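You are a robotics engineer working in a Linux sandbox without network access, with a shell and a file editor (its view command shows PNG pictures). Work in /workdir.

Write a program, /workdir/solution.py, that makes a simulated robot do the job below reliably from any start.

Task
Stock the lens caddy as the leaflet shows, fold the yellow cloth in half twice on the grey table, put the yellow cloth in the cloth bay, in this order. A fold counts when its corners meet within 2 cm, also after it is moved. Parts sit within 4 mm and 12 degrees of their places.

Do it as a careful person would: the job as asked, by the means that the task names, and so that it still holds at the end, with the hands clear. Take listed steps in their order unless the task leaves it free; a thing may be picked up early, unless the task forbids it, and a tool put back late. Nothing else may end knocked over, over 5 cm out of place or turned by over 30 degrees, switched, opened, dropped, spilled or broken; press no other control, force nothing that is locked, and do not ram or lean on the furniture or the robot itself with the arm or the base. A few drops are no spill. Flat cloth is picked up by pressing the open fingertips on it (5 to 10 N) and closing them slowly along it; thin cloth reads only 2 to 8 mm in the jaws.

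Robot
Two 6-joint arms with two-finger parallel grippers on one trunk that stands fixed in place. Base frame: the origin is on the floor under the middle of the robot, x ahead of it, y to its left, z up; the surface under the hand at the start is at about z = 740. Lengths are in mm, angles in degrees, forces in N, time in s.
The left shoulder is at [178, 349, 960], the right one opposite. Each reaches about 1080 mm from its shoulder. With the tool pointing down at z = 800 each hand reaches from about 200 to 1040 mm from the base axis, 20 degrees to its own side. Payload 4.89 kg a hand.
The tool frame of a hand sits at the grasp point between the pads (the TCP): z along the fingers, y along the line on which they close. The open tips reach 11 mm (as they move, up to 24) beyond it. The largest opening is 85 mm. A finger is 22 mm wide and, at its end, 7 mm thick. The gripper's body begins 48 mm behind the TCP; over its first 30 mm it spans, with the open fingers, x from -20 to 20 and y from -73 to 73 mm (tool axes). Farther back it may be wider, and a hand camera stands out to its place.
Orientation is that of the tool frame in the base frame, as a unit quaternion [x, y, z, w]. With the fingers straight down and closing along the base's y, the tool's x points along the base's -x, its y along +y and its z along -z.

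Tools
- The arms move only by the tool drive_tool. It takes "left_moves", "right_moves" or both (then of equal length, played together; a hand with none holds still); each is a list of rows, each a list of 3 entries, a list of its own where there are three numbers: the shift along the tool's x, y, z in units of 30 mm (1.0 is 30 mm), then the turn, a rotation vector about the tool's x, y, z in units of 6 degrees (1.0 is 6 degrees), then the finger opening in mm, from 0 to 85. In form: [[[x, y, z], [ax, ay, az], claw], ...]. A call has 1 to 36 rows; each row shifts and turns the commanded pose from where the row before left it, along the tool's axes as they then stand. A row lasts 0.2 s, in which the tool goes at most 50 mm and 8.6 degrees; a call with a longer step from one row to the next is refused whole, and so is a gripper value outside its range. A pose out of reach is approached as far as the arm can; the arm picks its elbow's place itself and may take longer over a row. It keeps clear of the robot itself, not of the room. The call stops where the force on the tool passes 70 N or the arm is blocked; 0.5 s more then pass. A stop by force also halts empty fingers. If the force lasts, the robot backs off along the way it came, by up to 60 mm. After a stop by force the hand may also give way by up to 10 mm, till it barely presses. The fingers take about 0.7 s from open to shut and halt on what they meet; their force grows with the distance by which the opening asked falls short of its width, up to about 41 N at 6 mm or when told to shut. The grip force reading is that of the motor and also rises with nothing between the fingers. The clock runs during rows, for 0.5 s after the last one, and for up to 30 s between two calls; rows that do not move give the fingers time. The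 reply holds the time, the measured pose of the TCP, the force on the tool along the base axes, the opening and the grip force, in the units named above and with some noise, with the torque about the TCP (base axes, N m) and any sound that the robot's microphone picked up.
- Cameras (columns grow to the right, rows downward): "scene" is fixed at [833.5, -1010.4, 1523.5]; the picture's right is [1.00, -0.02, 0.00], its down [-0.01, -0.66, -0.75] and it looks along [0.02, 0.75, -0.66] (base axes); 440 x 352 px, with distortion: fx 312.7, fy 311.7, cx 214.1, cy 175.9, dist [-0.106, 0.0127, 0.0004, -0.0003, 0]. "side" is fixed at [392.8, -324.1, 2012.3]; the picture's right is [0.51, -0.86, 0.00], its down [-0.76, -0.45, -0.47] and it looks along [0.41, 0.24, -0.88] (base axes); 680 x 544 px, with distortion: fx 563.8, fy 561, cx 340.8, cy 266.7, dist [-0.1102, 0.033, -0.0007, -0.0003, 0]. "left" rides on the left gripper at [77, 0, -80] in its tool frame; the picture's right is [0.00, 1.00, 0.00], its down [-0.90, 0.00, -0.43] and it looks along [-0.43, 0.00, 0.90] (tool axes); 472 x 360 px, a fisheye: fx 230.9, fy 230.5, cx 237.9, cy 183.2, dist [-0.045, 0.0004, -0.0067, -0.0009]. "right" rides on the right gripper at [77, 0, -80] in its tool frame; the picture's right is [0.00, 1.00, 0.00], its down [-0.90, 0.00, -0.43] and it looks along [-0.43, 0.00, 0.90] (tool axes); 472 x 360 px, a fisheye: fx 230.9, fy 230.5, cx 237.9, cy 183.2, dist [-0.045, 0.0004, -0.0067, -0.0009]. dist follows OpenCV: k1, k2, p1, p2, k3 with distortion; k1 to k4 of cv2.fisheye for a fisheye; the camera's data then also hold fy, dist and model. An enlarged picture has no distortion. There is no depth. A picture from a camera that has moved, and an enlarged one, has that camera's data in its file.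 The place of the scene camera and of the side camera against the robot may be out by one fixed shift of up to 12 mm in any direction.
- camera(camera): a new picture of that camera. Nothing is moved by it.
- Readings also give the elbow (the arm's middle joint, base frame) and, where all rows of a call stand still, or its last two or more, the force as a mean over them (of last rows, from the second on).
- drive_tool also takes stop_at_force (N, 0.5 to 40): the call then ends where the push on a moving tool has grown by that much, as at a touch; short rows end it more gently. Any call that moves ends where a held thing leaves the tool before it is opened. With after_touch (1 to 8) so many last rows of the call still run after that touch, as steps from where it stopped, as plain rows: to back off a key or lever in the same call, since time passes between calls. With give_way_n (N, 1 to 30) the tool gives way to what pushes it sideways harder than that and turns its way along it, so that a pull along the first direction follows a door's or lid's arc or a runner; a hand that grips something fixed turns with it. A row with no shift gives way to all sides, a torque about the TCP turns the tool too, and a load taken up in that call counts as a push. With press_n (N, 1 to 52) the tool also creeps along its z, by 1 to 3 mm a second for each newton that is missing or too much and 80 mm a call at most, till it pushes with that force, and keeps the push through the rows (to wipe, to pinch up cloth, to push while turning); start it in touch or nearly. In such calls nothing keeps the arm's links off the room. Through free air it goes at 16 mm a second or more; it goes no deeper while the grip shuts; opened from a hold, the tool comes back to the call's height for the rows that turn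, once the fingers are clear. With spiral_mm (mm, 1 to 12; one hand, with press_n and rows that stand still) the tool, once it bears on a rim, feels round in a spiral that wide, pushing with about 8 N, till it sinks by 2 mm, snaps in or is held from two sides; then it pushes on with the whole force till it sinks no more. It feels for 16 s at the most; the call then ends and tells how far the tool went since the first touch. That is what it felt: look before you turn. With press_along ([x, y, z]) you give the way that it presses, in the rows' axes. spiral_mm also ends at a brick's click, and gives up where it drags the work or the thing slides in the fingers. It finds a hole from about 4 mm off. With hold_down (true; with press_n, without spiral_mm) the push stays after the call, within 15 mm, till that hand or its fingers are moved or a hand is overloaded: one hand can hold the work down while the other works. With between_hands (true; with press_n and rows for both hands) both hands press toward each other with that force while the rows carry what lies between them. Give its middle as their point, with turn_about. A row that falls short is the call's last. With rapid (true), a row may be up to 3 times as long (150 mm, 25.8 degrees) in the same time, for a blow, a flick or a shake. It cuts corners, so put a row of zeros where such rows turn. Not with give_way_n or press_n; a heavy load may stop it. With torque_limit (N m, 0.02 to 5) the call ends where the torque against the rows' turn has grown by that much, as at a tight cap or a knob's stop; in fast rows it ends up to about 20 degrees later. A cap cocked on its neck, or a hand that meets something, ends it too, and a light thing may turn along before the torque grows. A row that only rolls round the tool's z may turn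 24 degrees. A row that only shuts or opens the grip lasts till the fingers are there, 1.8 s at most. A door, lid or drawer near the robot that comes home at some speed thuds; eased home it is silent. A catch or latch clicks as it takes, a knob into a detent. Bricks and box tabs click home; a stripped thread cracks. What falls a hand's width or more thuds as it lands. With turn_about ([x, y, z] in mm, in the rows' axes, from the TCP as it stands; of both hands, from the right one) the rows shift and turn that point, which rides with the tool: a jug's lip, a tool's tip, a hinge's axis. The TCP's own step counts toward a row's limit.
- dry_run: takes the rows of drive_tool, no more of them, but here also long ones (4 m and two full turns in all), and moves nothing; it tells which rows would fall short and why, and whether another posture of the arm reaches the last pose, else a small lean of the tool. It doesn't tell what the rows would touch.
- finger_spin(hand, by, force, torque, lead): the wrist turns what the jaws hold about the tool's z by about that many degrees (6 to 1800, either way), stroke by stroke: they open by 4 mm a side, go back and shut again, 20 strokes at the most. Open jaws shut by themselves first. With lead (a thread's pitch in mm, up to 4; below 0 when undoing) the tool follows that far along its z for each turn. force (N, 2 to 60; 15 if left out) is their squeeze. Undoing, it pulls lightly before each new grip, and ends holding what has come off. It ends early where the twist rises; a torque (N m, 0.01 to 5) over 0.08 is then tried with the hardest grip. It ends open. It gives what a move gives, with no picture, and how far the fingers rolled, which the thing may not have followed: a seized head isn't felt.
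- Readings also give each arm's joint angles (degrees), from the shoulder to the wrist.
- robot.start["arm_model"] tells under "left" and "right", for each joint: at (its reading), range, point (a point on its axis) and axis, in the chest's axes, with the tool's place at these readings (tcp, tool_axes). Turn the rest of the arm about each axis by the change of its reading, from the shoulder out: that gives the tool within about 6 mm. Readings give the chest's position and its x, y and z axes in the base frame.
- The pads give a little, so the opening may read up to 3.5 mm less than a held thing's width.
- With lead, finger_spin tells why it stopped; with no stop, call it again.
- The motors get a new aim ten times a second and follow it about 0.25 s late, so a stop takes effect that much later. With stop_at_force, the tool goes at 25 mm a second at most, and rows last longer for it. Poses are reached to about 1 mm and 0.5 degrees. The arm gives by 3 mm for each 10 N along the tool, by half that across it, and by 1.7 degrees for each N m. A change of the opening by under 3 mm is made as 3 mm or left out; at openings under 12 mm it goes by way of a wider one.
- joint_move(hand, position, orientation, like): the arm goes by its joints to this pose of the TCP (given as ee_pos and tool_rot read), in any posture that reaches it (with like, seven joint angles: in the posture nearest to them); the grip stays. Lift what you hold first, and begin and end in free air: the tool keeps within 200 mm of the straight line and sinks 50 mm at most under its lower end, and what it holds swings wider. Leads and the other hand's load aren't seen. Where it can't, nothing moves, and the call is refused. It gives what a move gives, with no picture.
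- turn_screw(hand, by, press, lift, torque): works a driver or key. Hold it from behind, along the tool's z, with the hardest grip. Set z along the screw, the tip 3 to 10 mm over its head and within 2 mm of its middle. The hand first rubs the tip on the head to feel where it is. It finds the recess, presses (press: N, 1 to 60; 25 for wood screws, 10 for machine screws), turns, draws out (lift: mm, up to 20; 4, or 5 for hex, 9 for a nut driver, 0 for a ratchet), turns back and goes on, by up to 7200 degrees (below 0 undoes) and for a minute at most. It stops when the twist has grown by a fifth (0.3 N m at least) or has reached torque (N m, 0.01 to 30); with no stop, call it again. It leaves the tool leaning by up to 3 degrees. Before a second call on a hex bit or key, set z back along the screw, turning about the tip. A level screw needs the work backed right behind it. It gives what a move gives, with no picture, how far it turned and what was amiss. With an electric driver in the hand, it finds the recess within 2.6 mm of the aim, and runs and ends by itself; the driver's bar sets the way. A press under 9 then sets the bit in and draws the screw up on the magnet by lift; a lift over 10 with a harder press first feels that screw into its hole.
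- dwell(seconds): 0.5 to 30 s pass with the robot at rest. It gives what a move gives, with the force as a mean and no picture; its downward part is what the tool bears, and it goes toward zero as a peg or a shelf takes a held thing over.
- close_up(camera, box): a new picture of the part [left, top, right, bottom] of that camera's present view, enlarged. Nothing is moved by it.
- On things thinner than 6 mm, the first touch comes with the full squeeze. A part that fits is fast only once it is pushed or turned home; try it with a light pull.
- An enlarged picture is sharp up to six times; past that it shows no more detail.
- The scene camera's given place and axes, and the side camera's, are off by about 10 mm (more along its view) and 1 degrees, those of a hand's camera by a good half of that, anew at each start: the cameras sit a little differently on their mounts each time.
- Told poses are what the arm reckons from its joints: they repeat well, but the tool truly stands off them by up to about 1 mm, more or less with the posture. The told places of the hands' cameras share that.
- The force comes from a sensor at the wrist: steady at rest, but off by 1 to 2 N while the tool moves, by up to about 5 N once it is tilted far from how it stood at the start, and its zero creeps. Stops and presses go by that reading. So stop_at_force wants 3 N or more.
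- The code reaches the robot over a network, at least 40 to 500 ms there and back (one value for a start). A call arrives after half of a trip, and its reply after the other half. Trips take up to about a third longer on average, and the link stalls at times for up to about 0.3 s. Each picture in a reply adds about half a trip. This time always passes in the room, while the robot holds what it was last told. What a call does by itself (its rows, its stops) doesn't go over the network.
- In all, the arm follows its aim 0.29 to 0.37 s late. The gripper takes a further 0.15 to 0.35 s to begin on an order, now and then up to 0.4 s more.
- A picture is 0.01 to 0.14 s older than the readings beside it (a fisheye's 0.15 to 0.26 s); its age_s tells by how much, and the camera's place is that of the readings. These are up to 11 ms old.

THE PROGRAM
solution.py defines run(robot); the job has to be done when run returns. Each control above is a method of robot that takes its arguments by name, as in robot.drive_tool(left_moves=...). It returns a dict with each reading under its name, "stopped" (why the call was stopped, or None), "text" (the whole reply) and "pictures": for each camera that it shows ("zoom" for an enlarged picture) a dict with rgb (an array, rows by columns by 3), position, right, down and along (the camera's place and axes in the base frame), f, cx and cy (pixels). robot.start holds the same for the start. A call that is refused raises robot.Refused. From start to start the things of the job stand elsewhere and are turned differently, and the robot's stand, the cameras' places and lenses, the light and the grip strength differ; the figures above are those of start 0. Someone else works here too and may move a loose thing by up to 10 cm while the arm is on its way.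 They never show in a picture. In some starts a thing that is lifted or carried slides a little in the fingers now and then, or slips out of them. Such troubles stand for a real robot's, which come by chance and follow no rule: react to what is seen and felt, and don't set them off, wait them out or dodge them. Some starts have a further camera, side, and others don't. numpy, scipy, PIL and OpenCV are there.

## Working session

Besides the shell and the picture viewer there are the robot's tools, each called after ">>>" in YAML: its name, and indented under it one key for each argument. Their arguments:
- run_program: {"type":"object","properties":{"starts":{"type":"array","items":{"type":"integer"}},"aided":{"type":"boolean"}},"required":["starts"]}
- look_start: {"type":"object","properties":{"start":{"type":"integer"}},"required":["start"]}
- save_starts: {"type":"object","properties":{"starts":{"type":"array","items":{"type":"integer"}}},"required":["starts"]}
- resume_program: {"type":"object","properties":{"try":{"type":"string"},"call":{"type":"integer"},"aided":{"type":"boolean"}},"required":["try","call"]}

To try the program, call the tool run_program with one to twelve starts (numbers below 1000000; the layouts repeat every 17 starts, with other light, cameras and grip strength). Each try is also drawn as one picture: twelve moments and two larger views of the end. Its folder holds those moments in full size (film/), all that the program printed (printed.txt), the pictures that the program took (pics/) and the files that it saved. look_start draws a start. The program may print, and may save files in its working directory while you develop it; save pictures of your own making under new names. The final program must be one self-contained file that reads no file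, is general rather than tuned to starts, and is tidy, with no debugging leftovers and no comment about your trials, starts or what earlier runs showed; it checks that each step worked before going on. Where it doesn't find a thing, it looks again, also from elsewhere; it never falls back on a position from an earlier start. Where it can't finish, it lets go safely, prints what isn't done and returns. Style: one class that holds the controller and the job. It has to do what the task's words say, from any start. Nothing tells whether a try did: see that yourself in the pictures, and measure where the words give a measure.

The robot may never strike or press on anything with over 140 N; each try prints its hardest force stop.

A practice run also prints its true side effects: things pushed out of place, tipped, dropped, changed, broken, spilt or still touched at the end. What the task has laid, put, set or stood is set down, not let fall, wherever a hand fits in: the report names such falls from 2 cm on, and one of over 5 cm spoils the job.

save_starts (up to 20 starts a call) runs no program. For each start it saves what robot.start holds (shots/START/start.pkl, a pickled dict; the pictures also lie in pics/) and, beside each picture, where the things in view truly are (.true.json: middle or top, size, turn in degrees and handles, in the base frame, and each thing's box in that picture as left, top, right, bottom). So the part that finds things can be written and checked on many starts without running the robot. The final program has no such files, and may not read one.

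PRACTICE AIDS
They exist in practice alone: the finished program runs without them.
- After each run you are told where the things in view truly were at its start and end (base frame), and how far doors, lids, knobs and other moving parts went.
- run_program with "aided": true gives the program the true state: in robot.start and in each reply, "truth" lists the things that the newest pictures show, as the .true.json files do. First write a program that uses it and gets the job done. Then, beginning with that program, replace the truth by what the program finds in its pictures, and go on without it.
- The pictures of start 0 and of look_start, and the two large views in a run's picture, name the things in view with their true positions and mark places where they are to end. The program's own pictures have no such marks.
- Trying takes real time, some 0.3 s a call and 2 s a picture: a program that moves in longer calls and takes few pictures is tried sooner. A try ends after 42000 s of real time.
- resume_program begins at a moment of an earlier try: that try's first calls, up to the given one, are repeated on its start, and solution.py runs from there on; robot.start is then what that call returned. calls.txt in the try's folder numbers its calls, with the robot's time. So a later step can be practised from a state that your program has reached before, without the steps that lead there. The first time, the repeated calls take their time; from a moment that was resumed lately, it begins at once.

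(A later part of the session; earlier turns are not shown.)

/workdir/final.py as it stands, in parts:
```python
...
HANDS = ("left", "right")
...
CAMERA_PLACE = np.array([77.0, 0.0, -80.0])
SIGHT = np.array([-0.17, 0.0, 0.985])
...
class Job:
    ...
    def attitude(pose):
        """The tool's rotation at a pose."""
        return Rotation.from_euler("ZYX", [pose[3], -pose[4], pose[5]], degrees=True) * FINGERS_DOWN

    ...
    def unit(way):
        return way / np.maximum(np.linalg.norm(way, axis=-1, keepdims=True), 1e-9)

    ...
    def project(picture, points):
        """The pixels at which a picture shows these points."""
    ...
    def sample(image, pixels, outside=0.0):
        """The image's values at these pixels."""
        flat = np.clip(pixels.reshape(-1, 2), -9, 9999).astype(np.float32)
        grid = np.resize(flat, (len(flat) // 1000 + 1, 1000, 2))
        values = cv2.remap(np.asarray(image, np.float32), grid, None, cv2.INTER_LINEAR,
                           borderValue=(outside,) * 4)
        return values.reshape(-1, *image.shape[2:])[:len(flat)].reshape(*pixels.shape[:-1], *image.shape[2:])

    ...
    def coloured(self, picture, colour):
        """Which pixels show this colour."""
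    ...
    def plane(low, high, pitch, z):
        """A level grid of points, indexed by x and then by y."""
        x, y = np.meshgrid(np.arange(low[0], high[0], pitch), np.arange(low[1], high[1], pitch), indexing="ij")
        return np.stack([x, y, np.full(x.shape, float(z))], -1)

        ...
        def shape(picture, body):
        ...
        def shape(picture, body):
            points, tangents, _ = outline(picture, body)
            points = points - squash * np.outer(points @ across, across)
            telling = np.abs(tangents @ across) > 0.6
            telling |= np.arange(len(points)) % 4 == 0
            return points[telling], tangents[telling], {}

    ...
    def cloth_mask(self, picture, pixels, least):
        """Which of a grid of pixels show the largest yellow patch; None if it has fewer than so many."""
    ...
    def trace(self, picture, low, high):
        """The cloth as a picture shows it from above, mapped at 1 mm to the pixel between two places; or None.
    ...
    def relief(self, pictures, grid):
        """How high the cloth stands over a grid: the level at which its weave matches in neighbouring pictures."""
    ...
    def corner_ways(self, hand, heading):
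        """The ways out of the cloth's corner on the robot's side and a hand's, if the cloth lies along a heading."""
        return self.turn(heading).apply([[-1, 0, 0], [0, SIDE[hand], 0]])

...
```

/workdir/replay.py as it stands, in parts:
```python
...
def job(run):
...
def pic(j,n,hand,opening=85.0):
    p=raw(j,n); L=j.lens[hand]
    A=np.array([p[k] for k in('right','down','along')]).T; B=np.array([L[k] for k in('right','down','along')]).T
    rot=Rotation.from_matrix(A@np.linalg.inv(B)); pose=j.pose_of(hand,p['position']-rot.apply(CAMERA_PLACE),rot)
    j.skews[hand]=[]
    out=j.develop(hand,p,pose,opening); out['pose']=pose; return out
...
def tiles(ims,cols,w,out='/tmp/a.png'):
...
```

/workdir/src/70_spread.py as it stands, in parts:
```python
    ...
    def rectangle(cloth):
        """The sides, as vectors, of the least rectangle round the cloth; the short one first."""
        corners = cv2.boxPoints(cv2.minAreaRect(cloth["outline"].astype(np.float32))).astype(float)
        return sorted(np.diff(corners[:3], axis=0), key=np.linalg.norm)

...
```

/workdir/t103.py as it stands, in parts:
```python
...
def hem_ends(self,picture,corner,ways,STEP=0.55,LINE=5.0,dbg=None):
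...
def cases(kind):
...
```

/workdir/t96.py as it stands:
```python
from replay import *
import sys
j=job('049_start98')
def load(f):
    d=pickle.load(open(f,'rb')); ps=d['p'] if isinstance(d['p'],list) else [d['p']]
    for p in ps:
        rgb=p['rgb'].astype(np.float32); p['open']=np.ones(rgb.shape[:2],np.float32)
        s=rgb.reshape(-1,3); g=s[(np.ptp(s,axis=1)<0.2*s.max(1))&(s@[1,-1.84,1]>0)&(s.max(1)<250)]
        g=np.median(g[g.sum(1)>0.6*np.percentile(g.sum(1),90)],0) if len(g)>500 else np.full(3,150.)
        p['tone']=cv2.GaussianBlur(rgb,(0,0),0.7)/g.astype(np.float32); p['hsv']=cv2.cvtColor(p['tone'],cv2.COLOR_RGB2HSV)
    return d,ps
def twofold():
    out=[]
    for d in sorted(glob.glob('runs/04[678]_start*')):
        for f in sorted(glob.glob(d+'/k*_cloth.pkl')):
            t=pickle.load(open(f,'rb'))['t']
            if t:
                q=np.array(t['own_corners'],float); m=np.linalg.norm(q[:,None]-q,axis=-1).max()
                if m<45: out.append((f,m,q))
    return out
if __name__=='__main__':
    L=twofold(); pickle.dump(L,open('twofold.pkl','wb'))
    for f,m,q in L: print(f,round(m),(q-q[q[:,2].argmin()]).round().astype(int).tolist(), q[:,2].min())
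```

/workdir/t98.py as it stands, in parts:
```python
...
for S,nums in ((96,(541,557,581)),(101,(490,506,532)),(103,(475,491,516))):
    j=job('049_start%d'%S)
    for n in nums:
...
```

View /tmp/a.png

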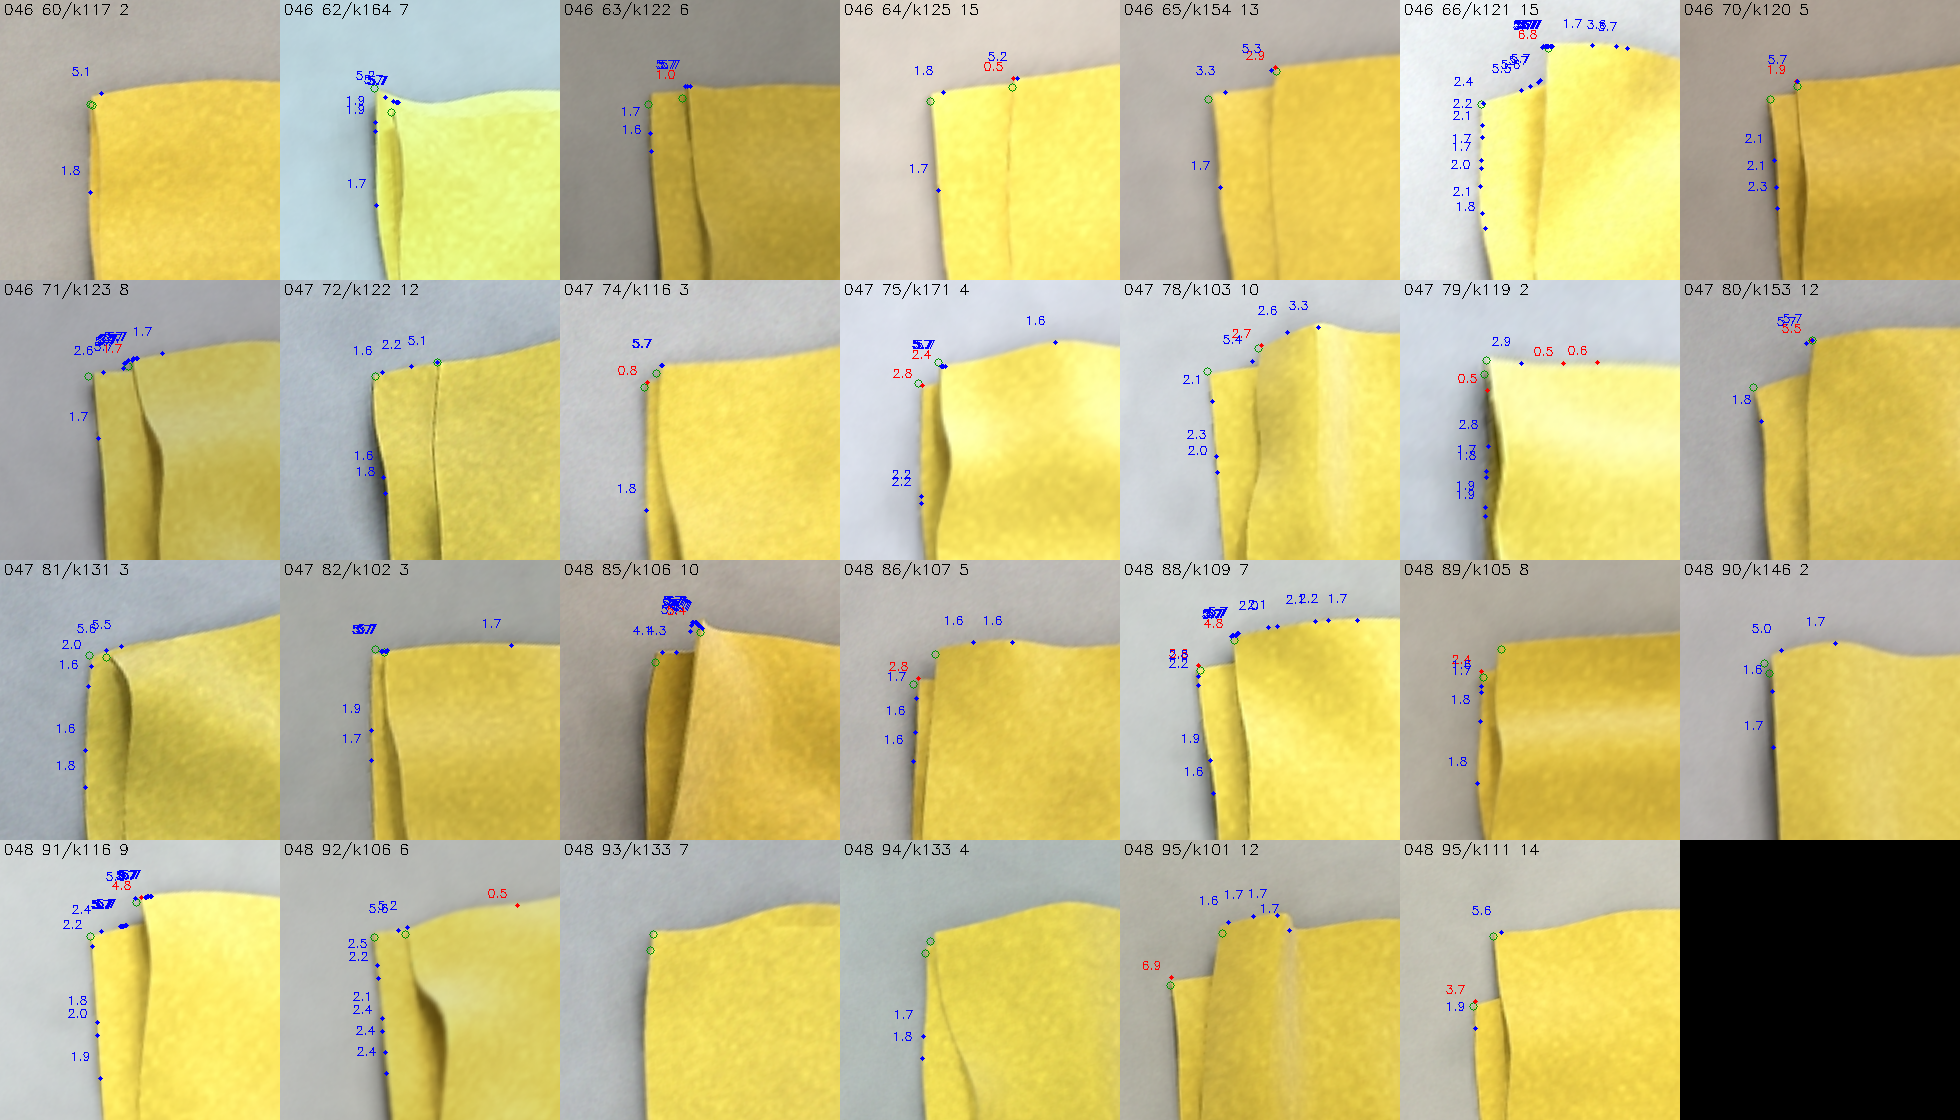

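```bash
cd /workdir && python3 t103.py two 0 && cp /tmp/a.png /tmp/b.png && cat > t104.py <<'E'
from t103 import *
for kind in ('look1','look2','look3','tab','two'):
    print(kind); out=[]
    for f,ps,corner,ways,q in cases(kind):
        r=[]
        for p in ps:
            if p is not ps[0]:
                grid=corner+j.plane((-45,-45),(25,25),1.0,0)[...,:2]@ways
                mask=j.cloth_mask(p,j.project(p,grid),300); reach=grid[mask]@ways.sum(0); c=grid[mask][reach>=reach.max()-2].mean(0)
            else: c=corner
            e=hem_ends(j,p,c,ways,0.9,4.4); r.append(np.linalg.norm(e[:,None]-e,axis=-1).max())
            if p is ps[0]: l=(e-corner)@ways.T; mid=(l.max(0)+l.min(0))/2
        lq=(q-corner)@ways.T
        print('%s %2.0f/%2.0f'%(f[14:21],np.linalg.norm(q[:,None,:2]-q[:,:2],axis=-1).max(),np.linalg.norm(q[:,None]-q,axis=-1).max()),np.round(r).astype(int).tolist(),end=' | ')
        out.append(np.r_[(lq.max(0)+lq.min(0))/2,(lq.max(0)+lq.min(0))/2-mid])
        if len(out)%5==0: print()
    print('\n true middle from corner / from found middle',np.mean(out,0).round(1),np.std(out,0).round(1))
E
python3 t104.py
```

```text
look1
60/k117  1/ 2 [1] | 62/k164  7/ 8 [4] | 63/k122  6/ 6 [7] | 64/k125 15/16 [16] | 65/k154 12/13 [13] | 
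66/k121  9/15 [15] | 70/k120  5/ 5 [5] | 71/k123  8/ 8 [9] | 72/k122 12/12 [12] | 74/k116  3/ 3 [3] | 
75/k171  4/ 5 [6] | 78/k103 11/11 [11] | 79/k119  2/ 2 [0] | 80/k153 10/13 [10] | 81/k131  3/ 3 [5] | 
82/k102  2/ 3 [2] | 85/k106  5/10 [11] | 86/k107  4/ 6 [6] | 88/k109  7/ 8 [10] | 89/k105  1/ 8 [4] | 
90/k146  2/ 2 [2] | 91/k116  9/10 [13] | 92/k106  6/ 6 [6] | 93/k133  6/ 7 [0] | 94/k133  0/ 4 [0] | 
95/k101 11/12 [12] | 95/k111 15/15 [15] | 
 true middle from corner / from found middle [-0.2  0.3 -1.4  1.9] [2.5 2.7 1.9 1.2]
look2
60/k121  1/ 2 [2] | 62/k168  7/ 8 [0] | 63/k126  6/ 6 [7] | 64/k129 15/16 [17] | 65/k158 12/13 [15] | 
70/k124  5/ 5 [6] | 71/k127  9/ 9 [8] | 72/k126 13/13 [12] | 74/k120  3/ 3 [3] | 75/k175  3/ 4 [5] | 
78/k107 11/11 [27] | 79/k123  2/ 2 [2] | 80/k157  9/12 [0] | 81/k135  3/ 3 [6] | 82/k106  3/ 3 [2] | 
85/k110  5/10 [16] | 86/k111  4/ 6 [5] | 88/k113  7/ 8 [8] | 89/k109  1/ 8 [5] | 90/k150  2/ 2 [1] | 
91/k120  9/10 [12] | 92/k110  7/ 7 [6] | 93/k137  6/ 7 [7] | 94/k137  1/ 4 [1] | 95/k115 15/15 [13] | 

 true middle from corner / from found middle [ 0.8 -0.7 -0.1  2. ] [2.2 2.4 1.1 2.4]
look3
72/k130 13/13 [13] | 74/k124  3/ 4 [0] | 75/k179  4/ 5 [0] | 79/k127  2/ 2 [0] | 80/k161 10/13 [0] | 
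85/k114  5/10 [45] | 86/k115  4/ 6 [6] | 88/k117  7/ 8 [8] | 92/k114  7/ 7 [0] | 94/k123  7/20 [0] | 
94/k141  1/ 4 [2] | 95/k119 15/15 [13] | 
 true middle from corner / from found middle [ 0.7 -0.8  1.8  0.7] [3.  2.5 4.9 2.7]
tab
72/k114  9/21 [0] | 72/k118  1/ 7 [4] | 74/k112  1/ 2 [0] | 75/k162  7/22 [25] | 75/k167  3/ 6 [3] | 
77/k114  9/23 [0] | 78/k093 10/14 [30] | 78/k099  6/ 6 [2] | 79/k108  8/18 [0] | 79/k115 11/11 [2] | 
80/k149  6/ 9 [8] | 81/k127  8/13 [12] | 82/k090 14/26 [0] | 82/k098  9/11 [11] | 83/k124  9/21 [26] | 
84/k179 21/26 [0] | 85/k102  1/ 7 [5] | 86/k103  9/11 [1] | 87/k171  9/23 [0] | 88/k101 11/24 [0] | 
88/k105  8/16 [11] | 89/k095 10/24 [2] | 89/k101  4/10 [10] | 90/k136 13/21 [0] | 90/k138  9/24 [22] | 
90/k142  4/ 7 [4] | 91/k112  2/ 3 [4] | 92/k102 12/13 [13] | 93/k121 10/25 [0] | 93/k129  7/ 8 [8] | 
94/k129  2/ 5 [4] | 95/k097  5/ 5 [4] | 95/k107 14/18 [17] | 
 true middle from corner / from found middle [-3.5 -4.  -2.3 -3. ] [2.4 4.3 4.9 3.1]
two
60/k129  5/13 [0, 2, 2] | 60/k130  5/14 [3, 2, 3] | 60/k144  6/17 [2, 5, 3] | 63/k134  6/13 [0, 0, 2] | 63/k135  7/18 [7, 8, 7] | 
64/k137 18/18 [0, 0, 0] | 64/k138 18/18 [4, 4, 4] | 64/k152 16/17 [0, 0, 0] | 65/k166 17/17 [1, 0, 2] | 65/k167 18/18 [3, 3, 3] | 
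65/k181 17/17 [1, 2, 2] | 70/k134  9/ 9 [8, 8, 8] | 70/k135  9/10 [11, 10, 11] | 71/k137  9/14 [8, 8, 8] | 71/k138  9/19 [10, 7, 12] | 
71/k152 14/16 [15, 14, 16] | 72/k134 16/16 [4, 3, 2] | 72/k135 15/15 [4, 5, 4] | 72/k143 14/14 [2, 2, 0] | 74/k128  4/ 4 [0, 0, 0] | 
74/k129  4/ 5 [0, 2, 3] | 74/k138  3/ 3 [0, 2, 0] | 75/k183  4/ 4 [4, 3, 6] | 75/k184  9/13 [6, 4, 8] | 78/k115 15/16 [12, 12, 13] | 
78/k116 13/18 [13, 11, 2] | 78/k124 16/17 [13, 12, 11] | 79/k131 10/10 [10, 10, 10] | 79/k132 12/12 [11, 10, 14] | 79/k140 13/13 [5, 3, 5] | 
80/k165 12/12 [9, 9, 8] | 80/k166 13/14 [11, 9, 12] | 80/k174 11/11 [10, 11, 10] | 81/k143  6/ 9 [2, 3, 2] | 81/k144  7/15 [2, 5, 2] | 
81/k152  5/10 [5, 3, 4] | 82/k112  9/ 9 [0, 0, 0] | 82/k113  8/12 [2, 2, 2] | 82/k121  6/ 7 [0, 0, 0] | 85/k118  9/10 [8, 8, 8] | 
85/k119 11/12 [11, 10, 12] | 85/k127  6/ 7 [4, 4, 5] | 86/k119  8/ 9 [4, 5, 6] | 86/k120  8/11 [5, 5, 7] | 86/k128  8/ 9 [7, 6, 7] | 
88/k121  8/14 [6, 7, 6] | 88/k122 10/19 [2, 7, 4] | 88/k130  8/13 [8, 7, 9] | 89/k115  2/14 [0, 0, 2] | 89/k116  7/20 [3, 3, 3] | 
89/k124  5/ 8 [0, 2, 0] | 90/k158  6/10 [6, 6, 7] | 90/k159  5/14 [6, 4, 8] | 91/k128 16/17 [15, 16, 16] | 91/k129 14/19 [16, 14, 18] | 
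91/k139 18/19 [18, 18, 19] | 92/k118  9/14 [6, 8, 4] | 92/k119 10/16 [10, 11, 10] | 92/k127  9/ 9 [10, 3, 10] | 93/k143 11/11 [0, 0, 0] | 
93/k144 11/11 [3, 3, 3] | 93/k152 11/11 [10, 10, 10] | 94/k143  5/ 7 [0, 0, 0] | 94/k144  6/ 8 [3, 2, 2] | 94/k152  6/ 7 [0, 0, 0] | 
95/k123 23/23 [21, 22, 0] | 95/k124 22/23 [21, 22, 9] | 95/k132 19/20 [17, 20, 18] | 
 true middle from corner / from found middle [-1.4 -1.2 -0.7 -1.4] [2.9 3.4 1.8 2.6]
```

View /tmp/b.png

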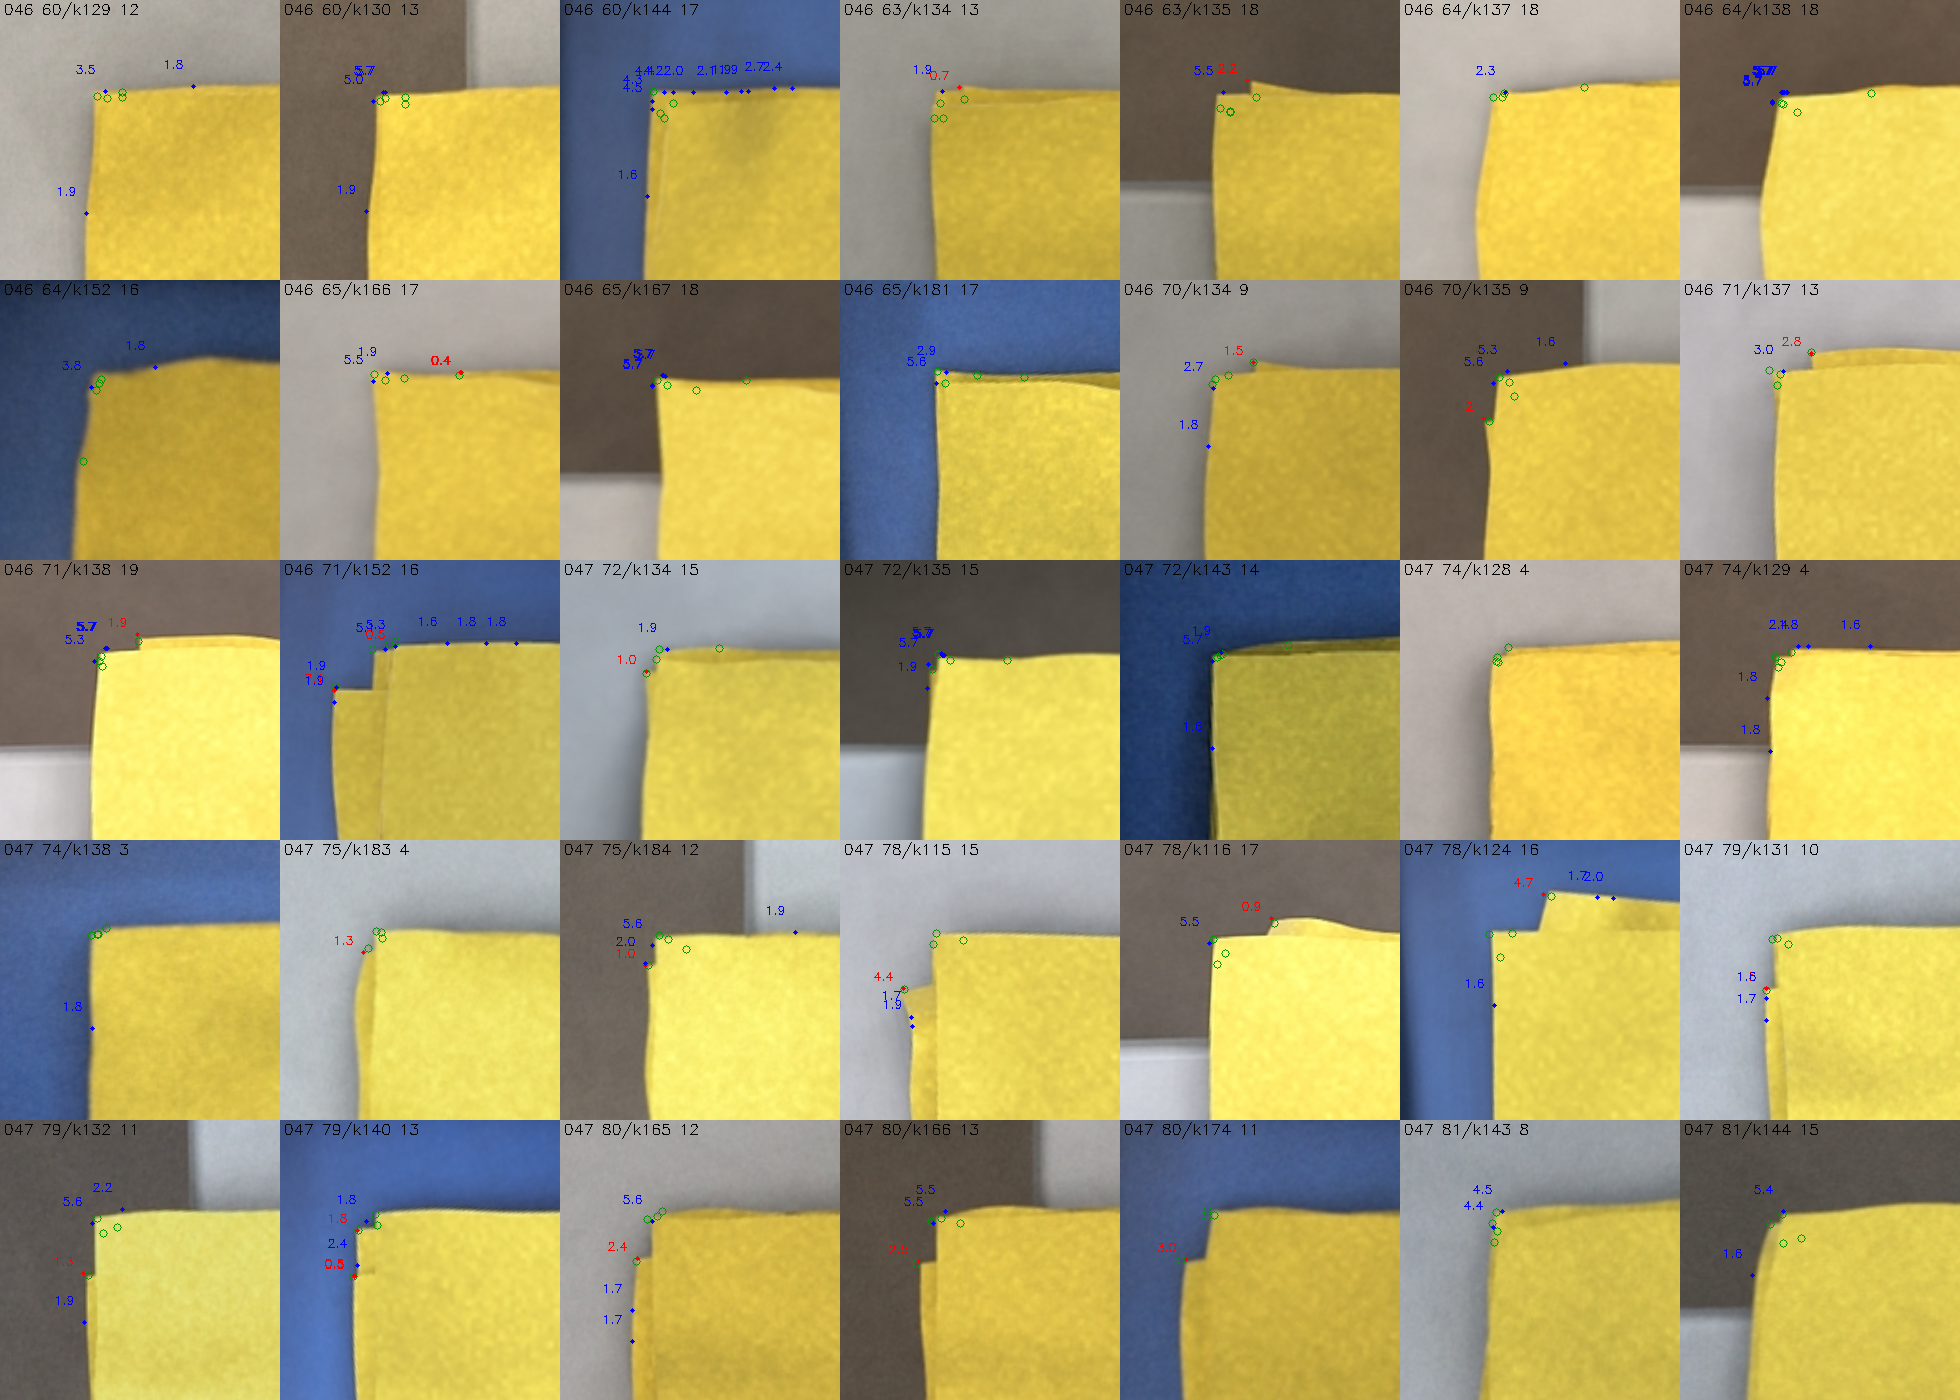

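```bash
cd /workdir && ls runs/049_start101 | head; cat > t105.py <<'E'
from t103 import *
import replay
ims=[]
for S,looks,tabs,afters in ((96,(525,526),(517,518),(541,557,581)),(101,(474,475),(466,467),(490,506,532)),(103,(459,460),(451,452),(475,491,516))):
    J=job('049_start%d'%S)
    for n,hand in zip(looks+tabs,HANDS*2):
        p=pic(J,n,hand,0.0 if n in looks else 85.0); ways=J.corner_ways(hand,0)
        H,W=p['rgb'].shape[:2]; g=J.plane((300,-450),(700,250),2.0,742); u=J.project(p,g); guess=g.reshape(-1,3)[np.linalg.norm(u-[W/2,H/2],axis=-1).argmin()]
        grid=guess+J.plane((-60,-70),(60,60),1.0,0)[...,:2]@ways
        mask=J.cloth_mask(p,J.project(p,grid),300); reach=grid[mask]@ways.sum(0); corner=grid[mask][reach>=reach.max()-2].mean(0)
        e=hem_ends(J,p,corner,ways,0.9,4.4); print(S,n,hand,corner.round(),np.linalg.norm(e[:,None]-e,axis=-1).max().round(1))
        g=corner-J.plane((-30,-30),(36,36),0.2,0)[...,:2]@ways
        im=np.ascontiguousarray(J.sample(p['rgb'],J.project(p,g)).clip(0,255).astype(np.uint8))
        for x in e: u=((corner-x)@ways.T+30)*5; cv2.circle(im,(int(u[1]),int(u[0])),3,(255,0,0),1)
        cv2.putText(im,'%d %d %s'%(S,n,hand),(3,14),0,0.5,(0,0,0)); ims.append(im)
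    for n in afters:
        hand='left' if n==afters[-1] else 'right'
        ps=[pic(J,n+k,hand) for k in (0,2,4)]; p=ps[0]
        mid=p['pose'][:3]+J.attitude(p['pose']).apply(370*SIGHT+CAMERA_PLACE)
        c=J.trace(p,mid-130,mid+130); h=J.relief(ps,c['grid'])
        a,b=(J.unit(np.r_[w,0]) for w in J.rectangle(c)); o=np.c_[c['outline'],np.full(len(c['outline']),c['middle'][2])]; r=[]
        for sa,sb in product((1,-1),repeat=2):
            ways=np.array([sa*a,sb*b]); corner=o[(o@ways.sum(0)).argmax()]; e=hem_ends(J,p,corner,ways,0.9,4.4)
            near=(np.linalg.norm(c['grid']-corner,axis=-1)<18)&(c['depth']>0)
            r.append((corner[:2].round().tolist(),np.linalg.norm(e[:,None]-e,axis=-1).max().round(1).item(),np.percentile(h[near],[50,90]).round().tolist()))
        print(S,n,r)
tiles(ims,4,400)
E
python3 t105.py
```

```text
calls.txt
film
film.png
mount.pkl
pics
printed.txt
solution.py
96 525 left [ 549. -184.  742.] 14.4
96 526 right [ 546. -304.  742.] 0.0
96 517 left [ 490. -172.  742.] 11.1
96 518 right [ 486. -294.  742.] 5.4
96 541 [([675.0, -307.0], 0.0, [5.0, 8.0]), ([665.0, -180.0], 0.0, [11.0, 13.0]), ([552.0, -318.0], 7.8, [13.0, 14.0]), ([539.0, -194.0], 10.9, [10.0, 11.0])]
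96 557 [([606.0, -302.0], 0.0, [6.0, 9.0]), ([605.0, -174.0], 0.0, [11.0, 13.0]), ([480.0, -302.0], 2.8, [0.0, 3.0]), ([476.0, -179.0], 13.9, [3.0, 4.0])]
96 581 [([876.0, 56.0], 1.6, [8.0, 10.0]), ([846.0, -68.0], 1.8, [6.0, 8.0]), ([751.0, 81.0], 7.4, [1.0, 9.0]), ([725.0, -42.0], 10.3, [13.0, 15.0])]
101 474 left [524. -24. 742.] 2.2
101 475 right [ 545. -138.  742.] 11.5
101 466 left [487.  -5. 742.] 3.4
101 467 right [ 483. -131.  742.] 2.8
101 490 [([677.0, -15.0], 0.0, [12.0, 14.0]), ([673.0, -144.0], 0.0, [9.0, 10.0]), ([559.0, -8.0], 7.4, [13.0, 16.0]), ([552.0, -141.0], 10.5, [8.0, 8.0])]Traceback (most recent call last):
  File "/workdir/t105.py", line 18, in <module>
    ps=[pic(J,n+k,hand) for k in (0,2,4)]; p=ps[0]
        ~~~^^^^^^^^^^^^
  File "/workdir/replay.py", line 39, in pic
    p=raw(j,n); L=j.lens[hand]
  File "/workdir/replay.py", line 33, in raw
    f=j.files[n]; p=json.load(open(f[:-4]+'.json')); p={k:np.array(v) if isinstance(v,list) else v for k,v in p.items()}
      ~~~~~~~^^^
KeyError: 508
```

View /tmp/a.png

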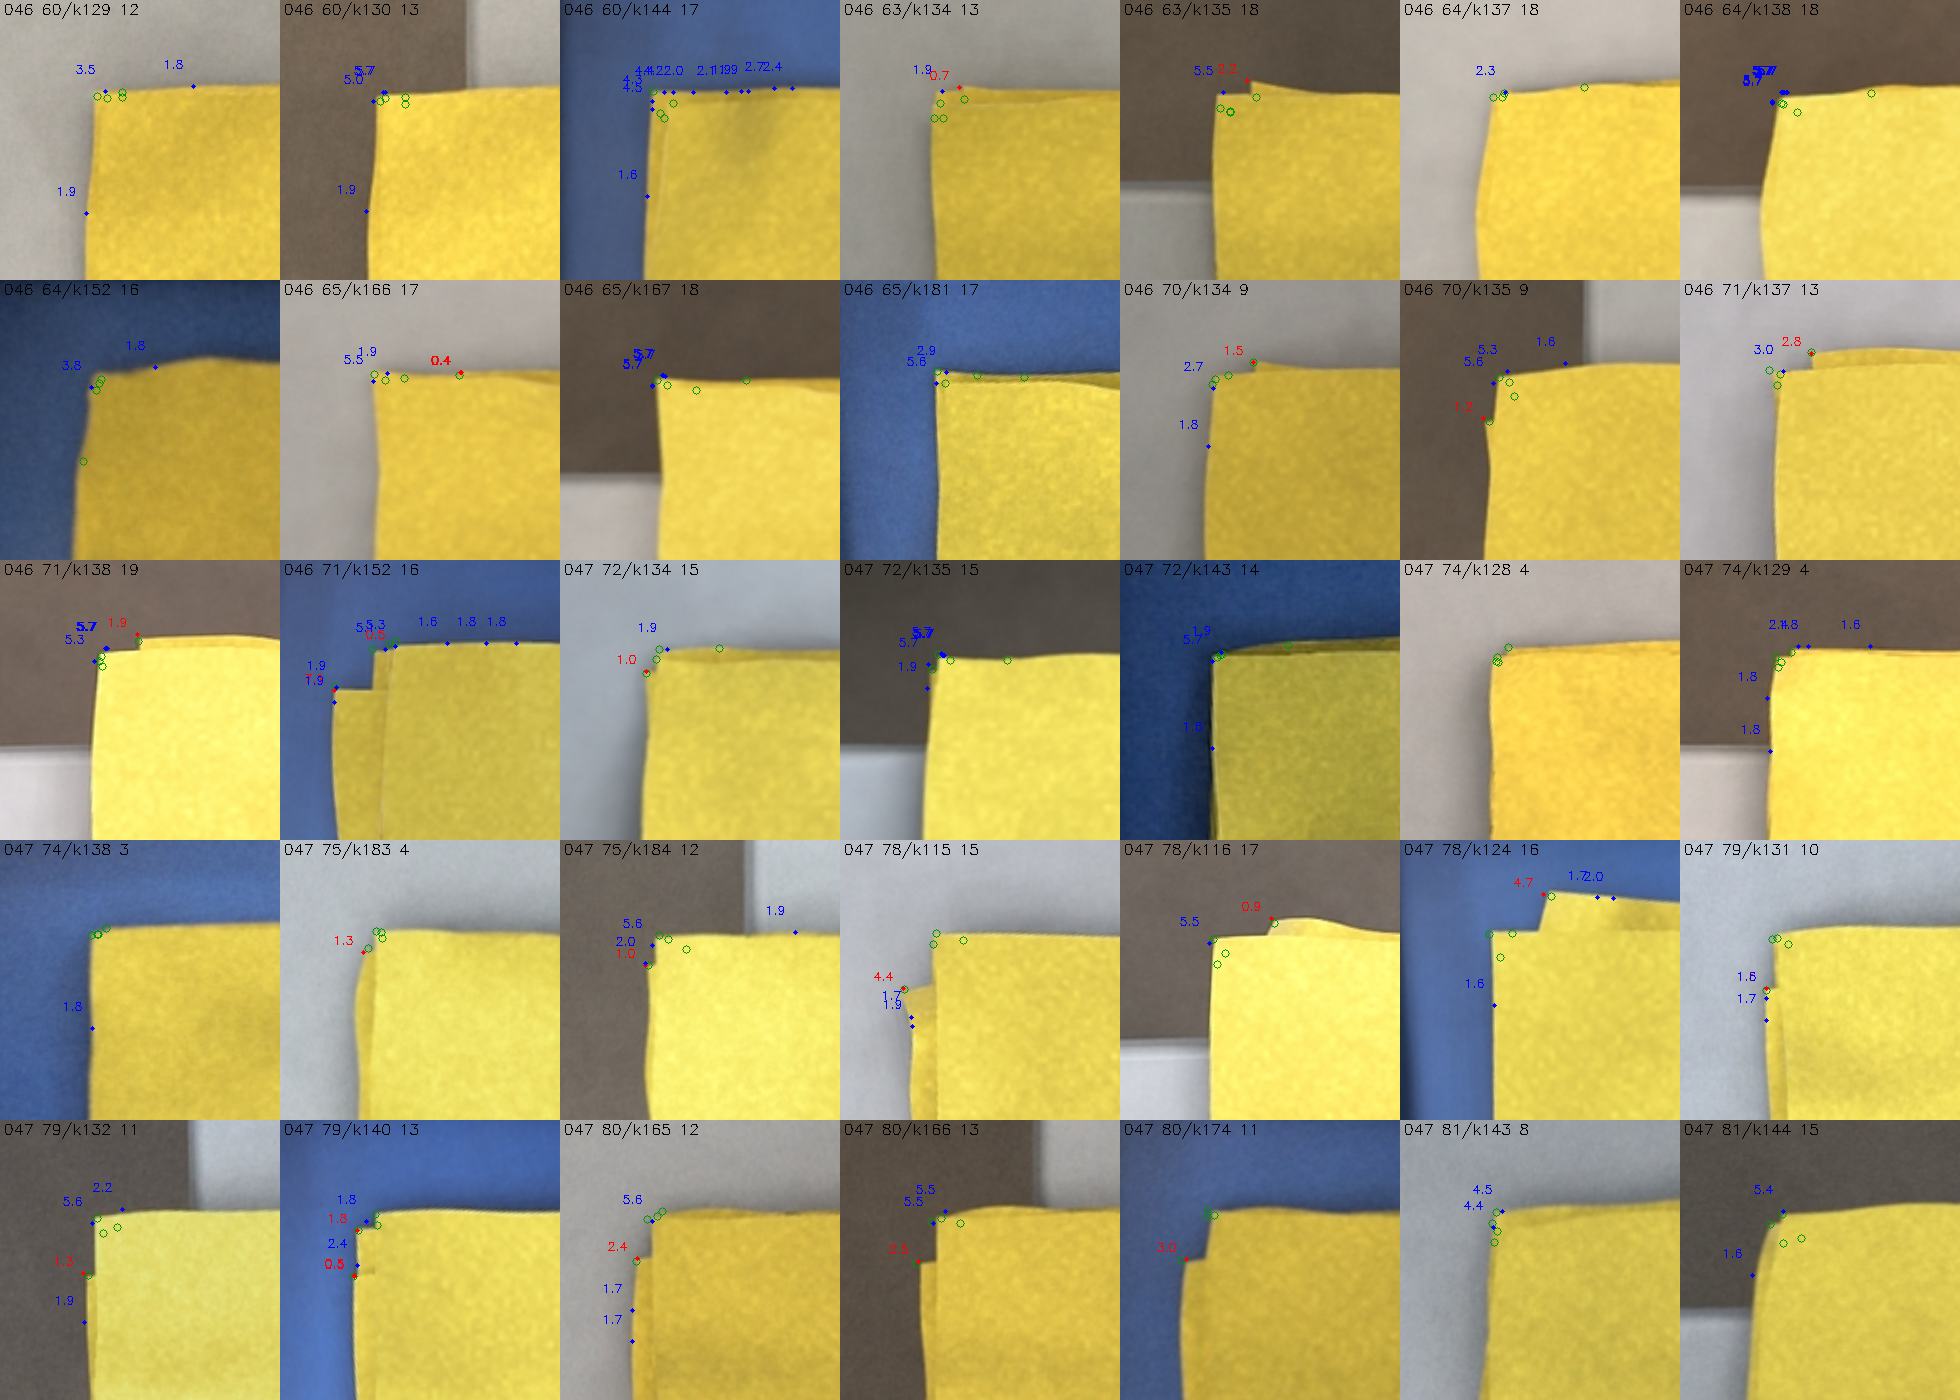

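```bash
cd /workdir && sed -i 's/ps=\[pic(J,n+k,hand) for k in (0,2,4)\]/ps=[pic(J,k,hand) for k in sorted(x for x in J.files if x>=n)[:3]]/' t105.py && python3 t105.py | tail -14
```

```text
101 474 left [524. -24. 742.] 2.2
101 475 right [ 545. -138.  742.] 11.5
101 466 left [487.  -5. 742.] 3.4
101 467 right [ 483. -131.  742.] 2.8
101 490 [([677.0, -15.0], 0.0, [12.0, 14.0]), ([673.0, -144.0], 0.0, [9.0, 10.0]), ([559.0, -8.0], 7.4, [13.0, 16.0]), ([552.0, -141.0], 10.5, [8.0, 8.0])]
101 506 [([602.0, -144.0], 0.0, [10.0, 11.0]), ([600.0, -15.0], 0.0, [10.0, 11.0]), ([485.0, -145.0], 11.4, [-5.0, 1.0]), ([483.0, -12.0], 2.5, [0.0, 2.0])]
101 532 [([903.0, 194.0], 14.5, [2.0, 4.0]), ([768.0, 167.0], 0.0, [9.0, 11.0]), ([880.0, 308.0], 0.0, [8.0, 10.0]), ([753.0, 288.0], 0.0, [4.0, 11.0])]
103 459 left [497. -46. 742.] 23.9
103 460 right [ 482. -165.  742.] 0.0
103 451 left [435. -54. 742.] 4.2
103 452 right [ 434. -188.  742.] 0.8
103 475 [([616.0, -51.0], 5.4, [15.0, 17.0]), ([613.0, -178.0], 0.0, [5.0, 9.0]), ([497.0, -44.0], 0.0, [5.0, 7.0]), ([488.0, -169.0], 0.0, [7.0, 9.0])]
103 491 [([558.0, -183.0], 0.0, [8.0, 11.0]), ([552.0, -56.0], 5.8, [0.0, 0.0]), ([430.0, -181.0], 1.6, [0.0, 0.0]), ([432.0, -57.0], 3.2, [0.0, 0.0])]
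103 516 [([891.0, 151.0], 0.0, [5.0, 9.0]), ([769.0, 171.0], 2.1, [0.0, 12.0]), ([863.0, 26.0], 1.5, [0.0, 0.0]), ([743.0, 54.0], 12.7, [0.0, 0.0])]
```

View /tmp/a.png

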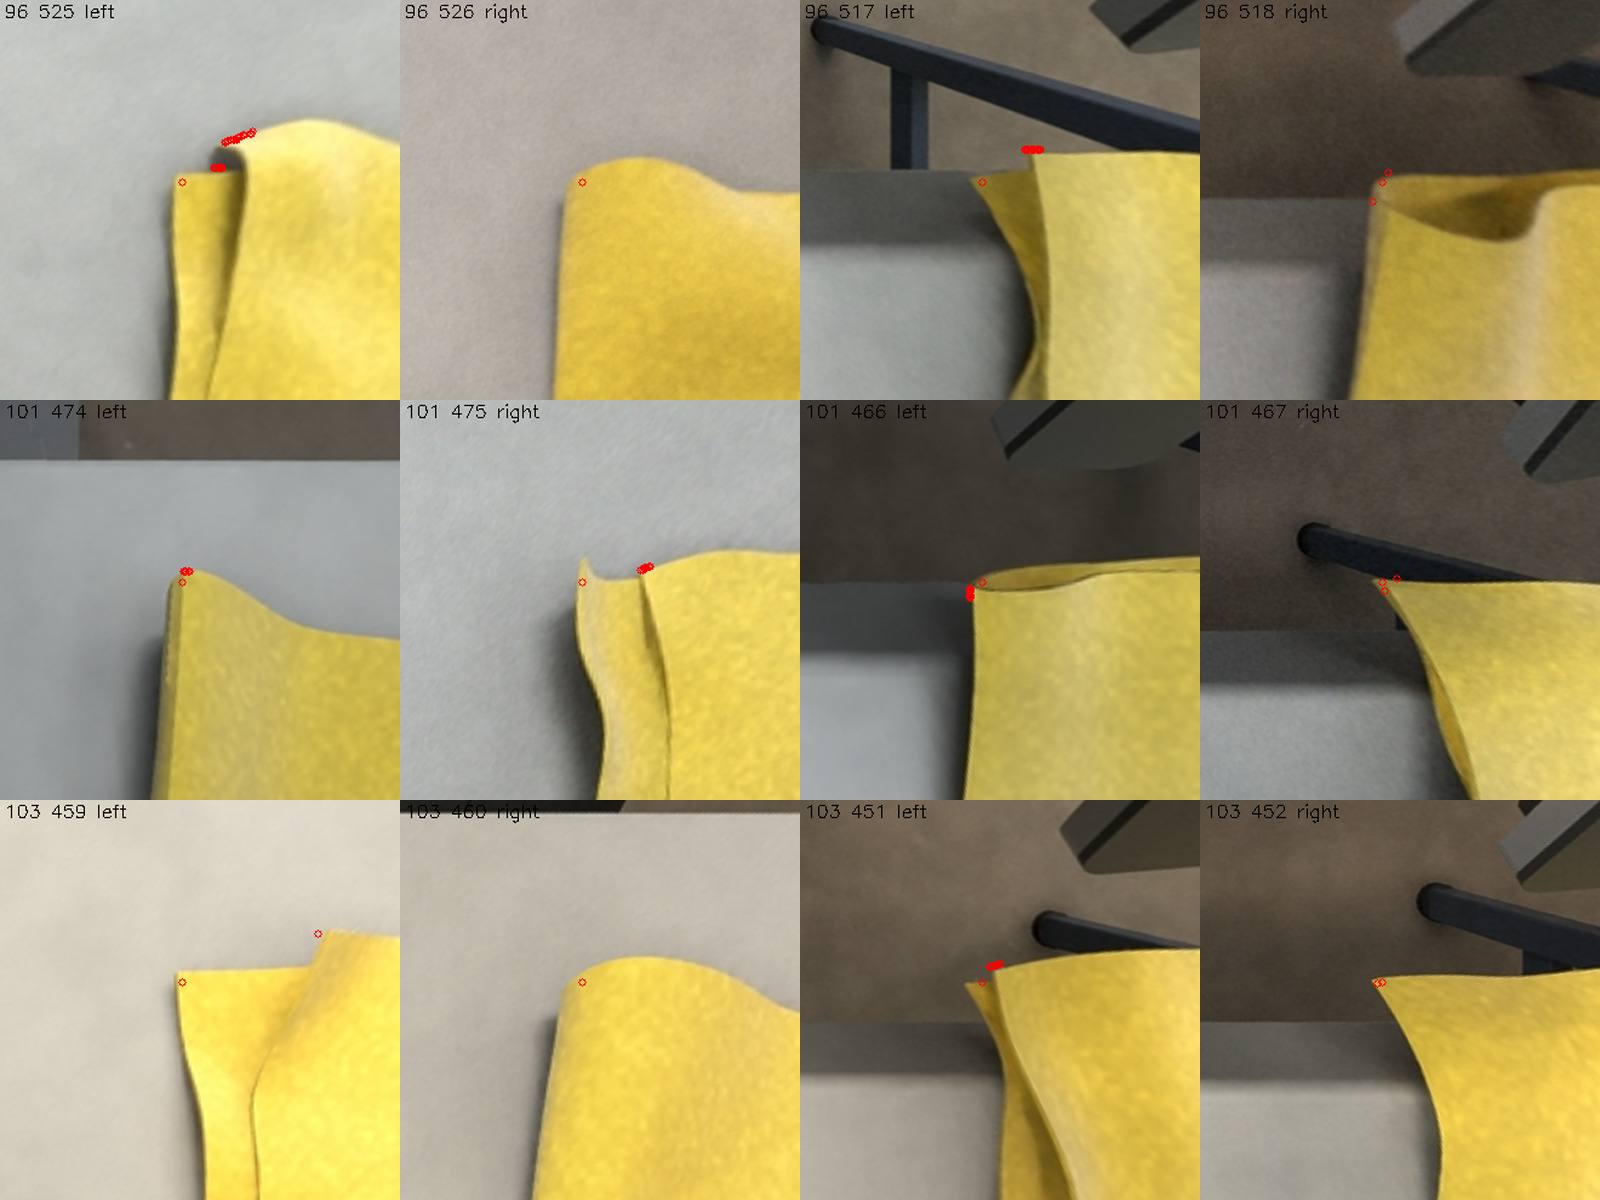

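```bash
cd /workdir && cat > t106.py <<'E'
from t103 import *
for f,m,q in pickle.load(open('twofold.pkl','rb')):
    if not 739<q[:,2].min()<760: continue
    d,ps=load(f); p=ps[0]; bay=f.split('/')[1:]; 
    j.caddy=(np.array([5000,0,740.]),j.caddy[1]); z=744 if np.mean(j.coloured(p,'blue'))>0.15 else 740
    j.ground=lambda x: z
    c=j.trace(p,d['low'],d['high'])
    if c is None: continue
    h=j.relief(ps,c['grid'])
    a,b=(j.unit(np.r_[w,0]) for w in j.rectangle(c)); ways=np.array([w*np.sign(w@(q.mean(0)-c['middle'])) for w in (a,b)])
    o=np.c_[c['outline'],np.full(len(c['outline']),z+2)]; corner=o[(o@ways.sum(0)).argmax()]
    e=hem_ends(j,p,corner,ways,0.9,4.4); s=np.linalg.norm(e[:,None]-e,axis=-1).max()
    r=[np.percentile(h[(np.linalg.norm(c['grid']-corner,axis=-1)<R)&(c['depth']>0)],P) for R,P in ((18,50),(12,75),(8,75))]
    print(f[14:21],z,'true',round(m),'top',q[:,2].max()-z-2,'low',q[:,2].min()-z-2,'est',np.round(r),'stag',round(s),'->',round(np.hypot(s,r[1])))
E
python3 t106.py
```

```text
60/k129 740 true 13 top 11.0 low -1.0 est [8. 8. 7.] stag 0 -> 8
60/k144 744 true 17 top 16.0 low -1.0 est [7. 9. 4.] stag 4 -> 9
63/k134 740 true 13 top 12.0 low -1.0 est [8. 9. 8.] stag 0 -> 9
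64/k137 740 true 18 top 2.0 low -1.0 est [0. 0. 0.] stag 0 -> 0
64/k152 744 true 17 top 4.0 low -1.0 est [2. 2. 1.] stag 0 -> 2
65/k166 740 true 17 top 3.0 low -1.0 est [ 1.  1. -1.] stag 1 -> 1
65/k181 744 true 17 top 4.0 low -1.0 est [2. 3. 2.] stag 1 -> 4
70/k134 740 true 9 top 2.0 low -1.0 est [3. 3. 3.] stag 8 -> 8
71/k137 740 true 14 top 12.0 low 0.0 est [ 8. 10.  8.] stag 8 -> 13
71/k152 744 true 16 top 11.0 low 0.0 est [ 8. 10.  9.] stag 15 -> 18
72/k134 740 true 16 top 1.0 low -1.0 est [4. 3. 2.] stag 4 -> 5
72/k143 744 true 14 top 5.0 low -1.0 est [1. 2. 1.] stag 2 -> 3
74/k128 740 true 4 top 2.0 low -1.0 est [0. 2. 2.] stag 0 -> 2
74/k138 744 true 3 top 1.0 low -1.0 est [5. 7. 6.] stag 0 -> 7
75/k183 740 true 4 top 3.0 low -1.0 est [6. 7. 7.] stag 4 -> 8
78/k115 740 true 16 top 6.0 low -1.0 est [8. 8. 8.] stag 12 -> 15
78/k124 744 true 17 top 5.0 low -1.0 est [5. 6. 6.] stag 12 -> 13
79/k131 740 true 10 top 2.0 low 0.0 est [4. 4. 3.] stag 10 -> 11
79/k140 744 true 13 top 2.0 low 0.0 est [2. 2. 1.] stag 5 -> 5
80/k165 740 true 12 top 3.0 low -1.0 est [1. 1. 1.] stag 9 -> 9
80/k174 744 true 11 top 3.0 low -1.0 est [3. 4. 4.] stag 10 -> 11
81/k143 740 true 9 top 7.0 low -1.0 est [5. 4. 3.] stag 2 -> 5
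81/k152 744 true 10 top 7.0 low -2.0 est [1. 1. 1.] stag 5 -> 5
82/k112 740 true 9 top 3.0 low -1.0 est [2. 2. 2.] stag 0 -> 2
82/k121 744 true 7 top 3.0 low -1.0 est [2. 3. 2.] stag 0 -> 3
85/k118 740 true 10 top 10.0 low 4.0 est [9. 9. 9.] stag 8 -> 12
85/k127 744 true 7 top 4.0 low 1.0 est [3. 4. 4.] stag 4 -> 6
86/k119 740 true 9 top 4.0 low -1.0 est [4. 4. 3.] stag 4 -> 6
86/k128 744 true 9 top 4.0 low -1.0 est [4. 4. 4.] stag 7 -> 8
88/k121 740 true 14 top 12.0 low -1.0 est [6. 5. 2.] stag 6 -> 8
88/k130 744 true 13 top 11.0 low -1.0 est [5. 5. 3.] stag 8 -> 9
89/k115 740 true 14 top 13.0 low -1.0 est [ 9. 10.  9.] stag 0 -> 10
89/k124 744 true 8 top 6.0 low -1.0 est [3. 4. 2.] stag 2 -> 4
90/k158 740 true 10 top 7.0 low -1.0 est [5. 6. 3.] stag 6 -> 8
91/k128 740 true 17 top 7.0 low -1.0 est [5. 5. 5.] stag 15 -> 16
91/k139 744 true 19 top 6.0 low -1.0 est [5. 6. 5.] stag 18 -> 19
92/k118 740 true 14 top 11.0 low -1.0 est [ 8. 10.  8.] stag 6 -> 12
92/k127 744 true 9 top 6.0 low -1.0 est [5. 5. 4.] stag 9 -> 10
93/k143 740 true 11 top 4.0 low 0.0 est [3. 3. 3.] stag 0 -> 3
93/k152 744 true 11 top 5.0 low 1.0 est [5. 5. 4.] stag 12 -> 13
94/k143 740 true 7 top 4.0 low -1.0 est [3. 4. 3.] stag 0 -> 4
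94/k152 744 true 7 top 3.0 low -1.0 est [3. 3. 2.] stag 0 -> 3
95/k123 740 true 23 top 4.0 low -1.0 est [6. 7. 6.] stag 21 -> 22
95/k124 740 true 23 top 4.0 low -2.0 est [0. 5. 6.] stag 21 -> 22
95/k132 744 true 20 top 6.0 low -1.0 est [ 8. 10.  9.] stag 19 -> 21
```

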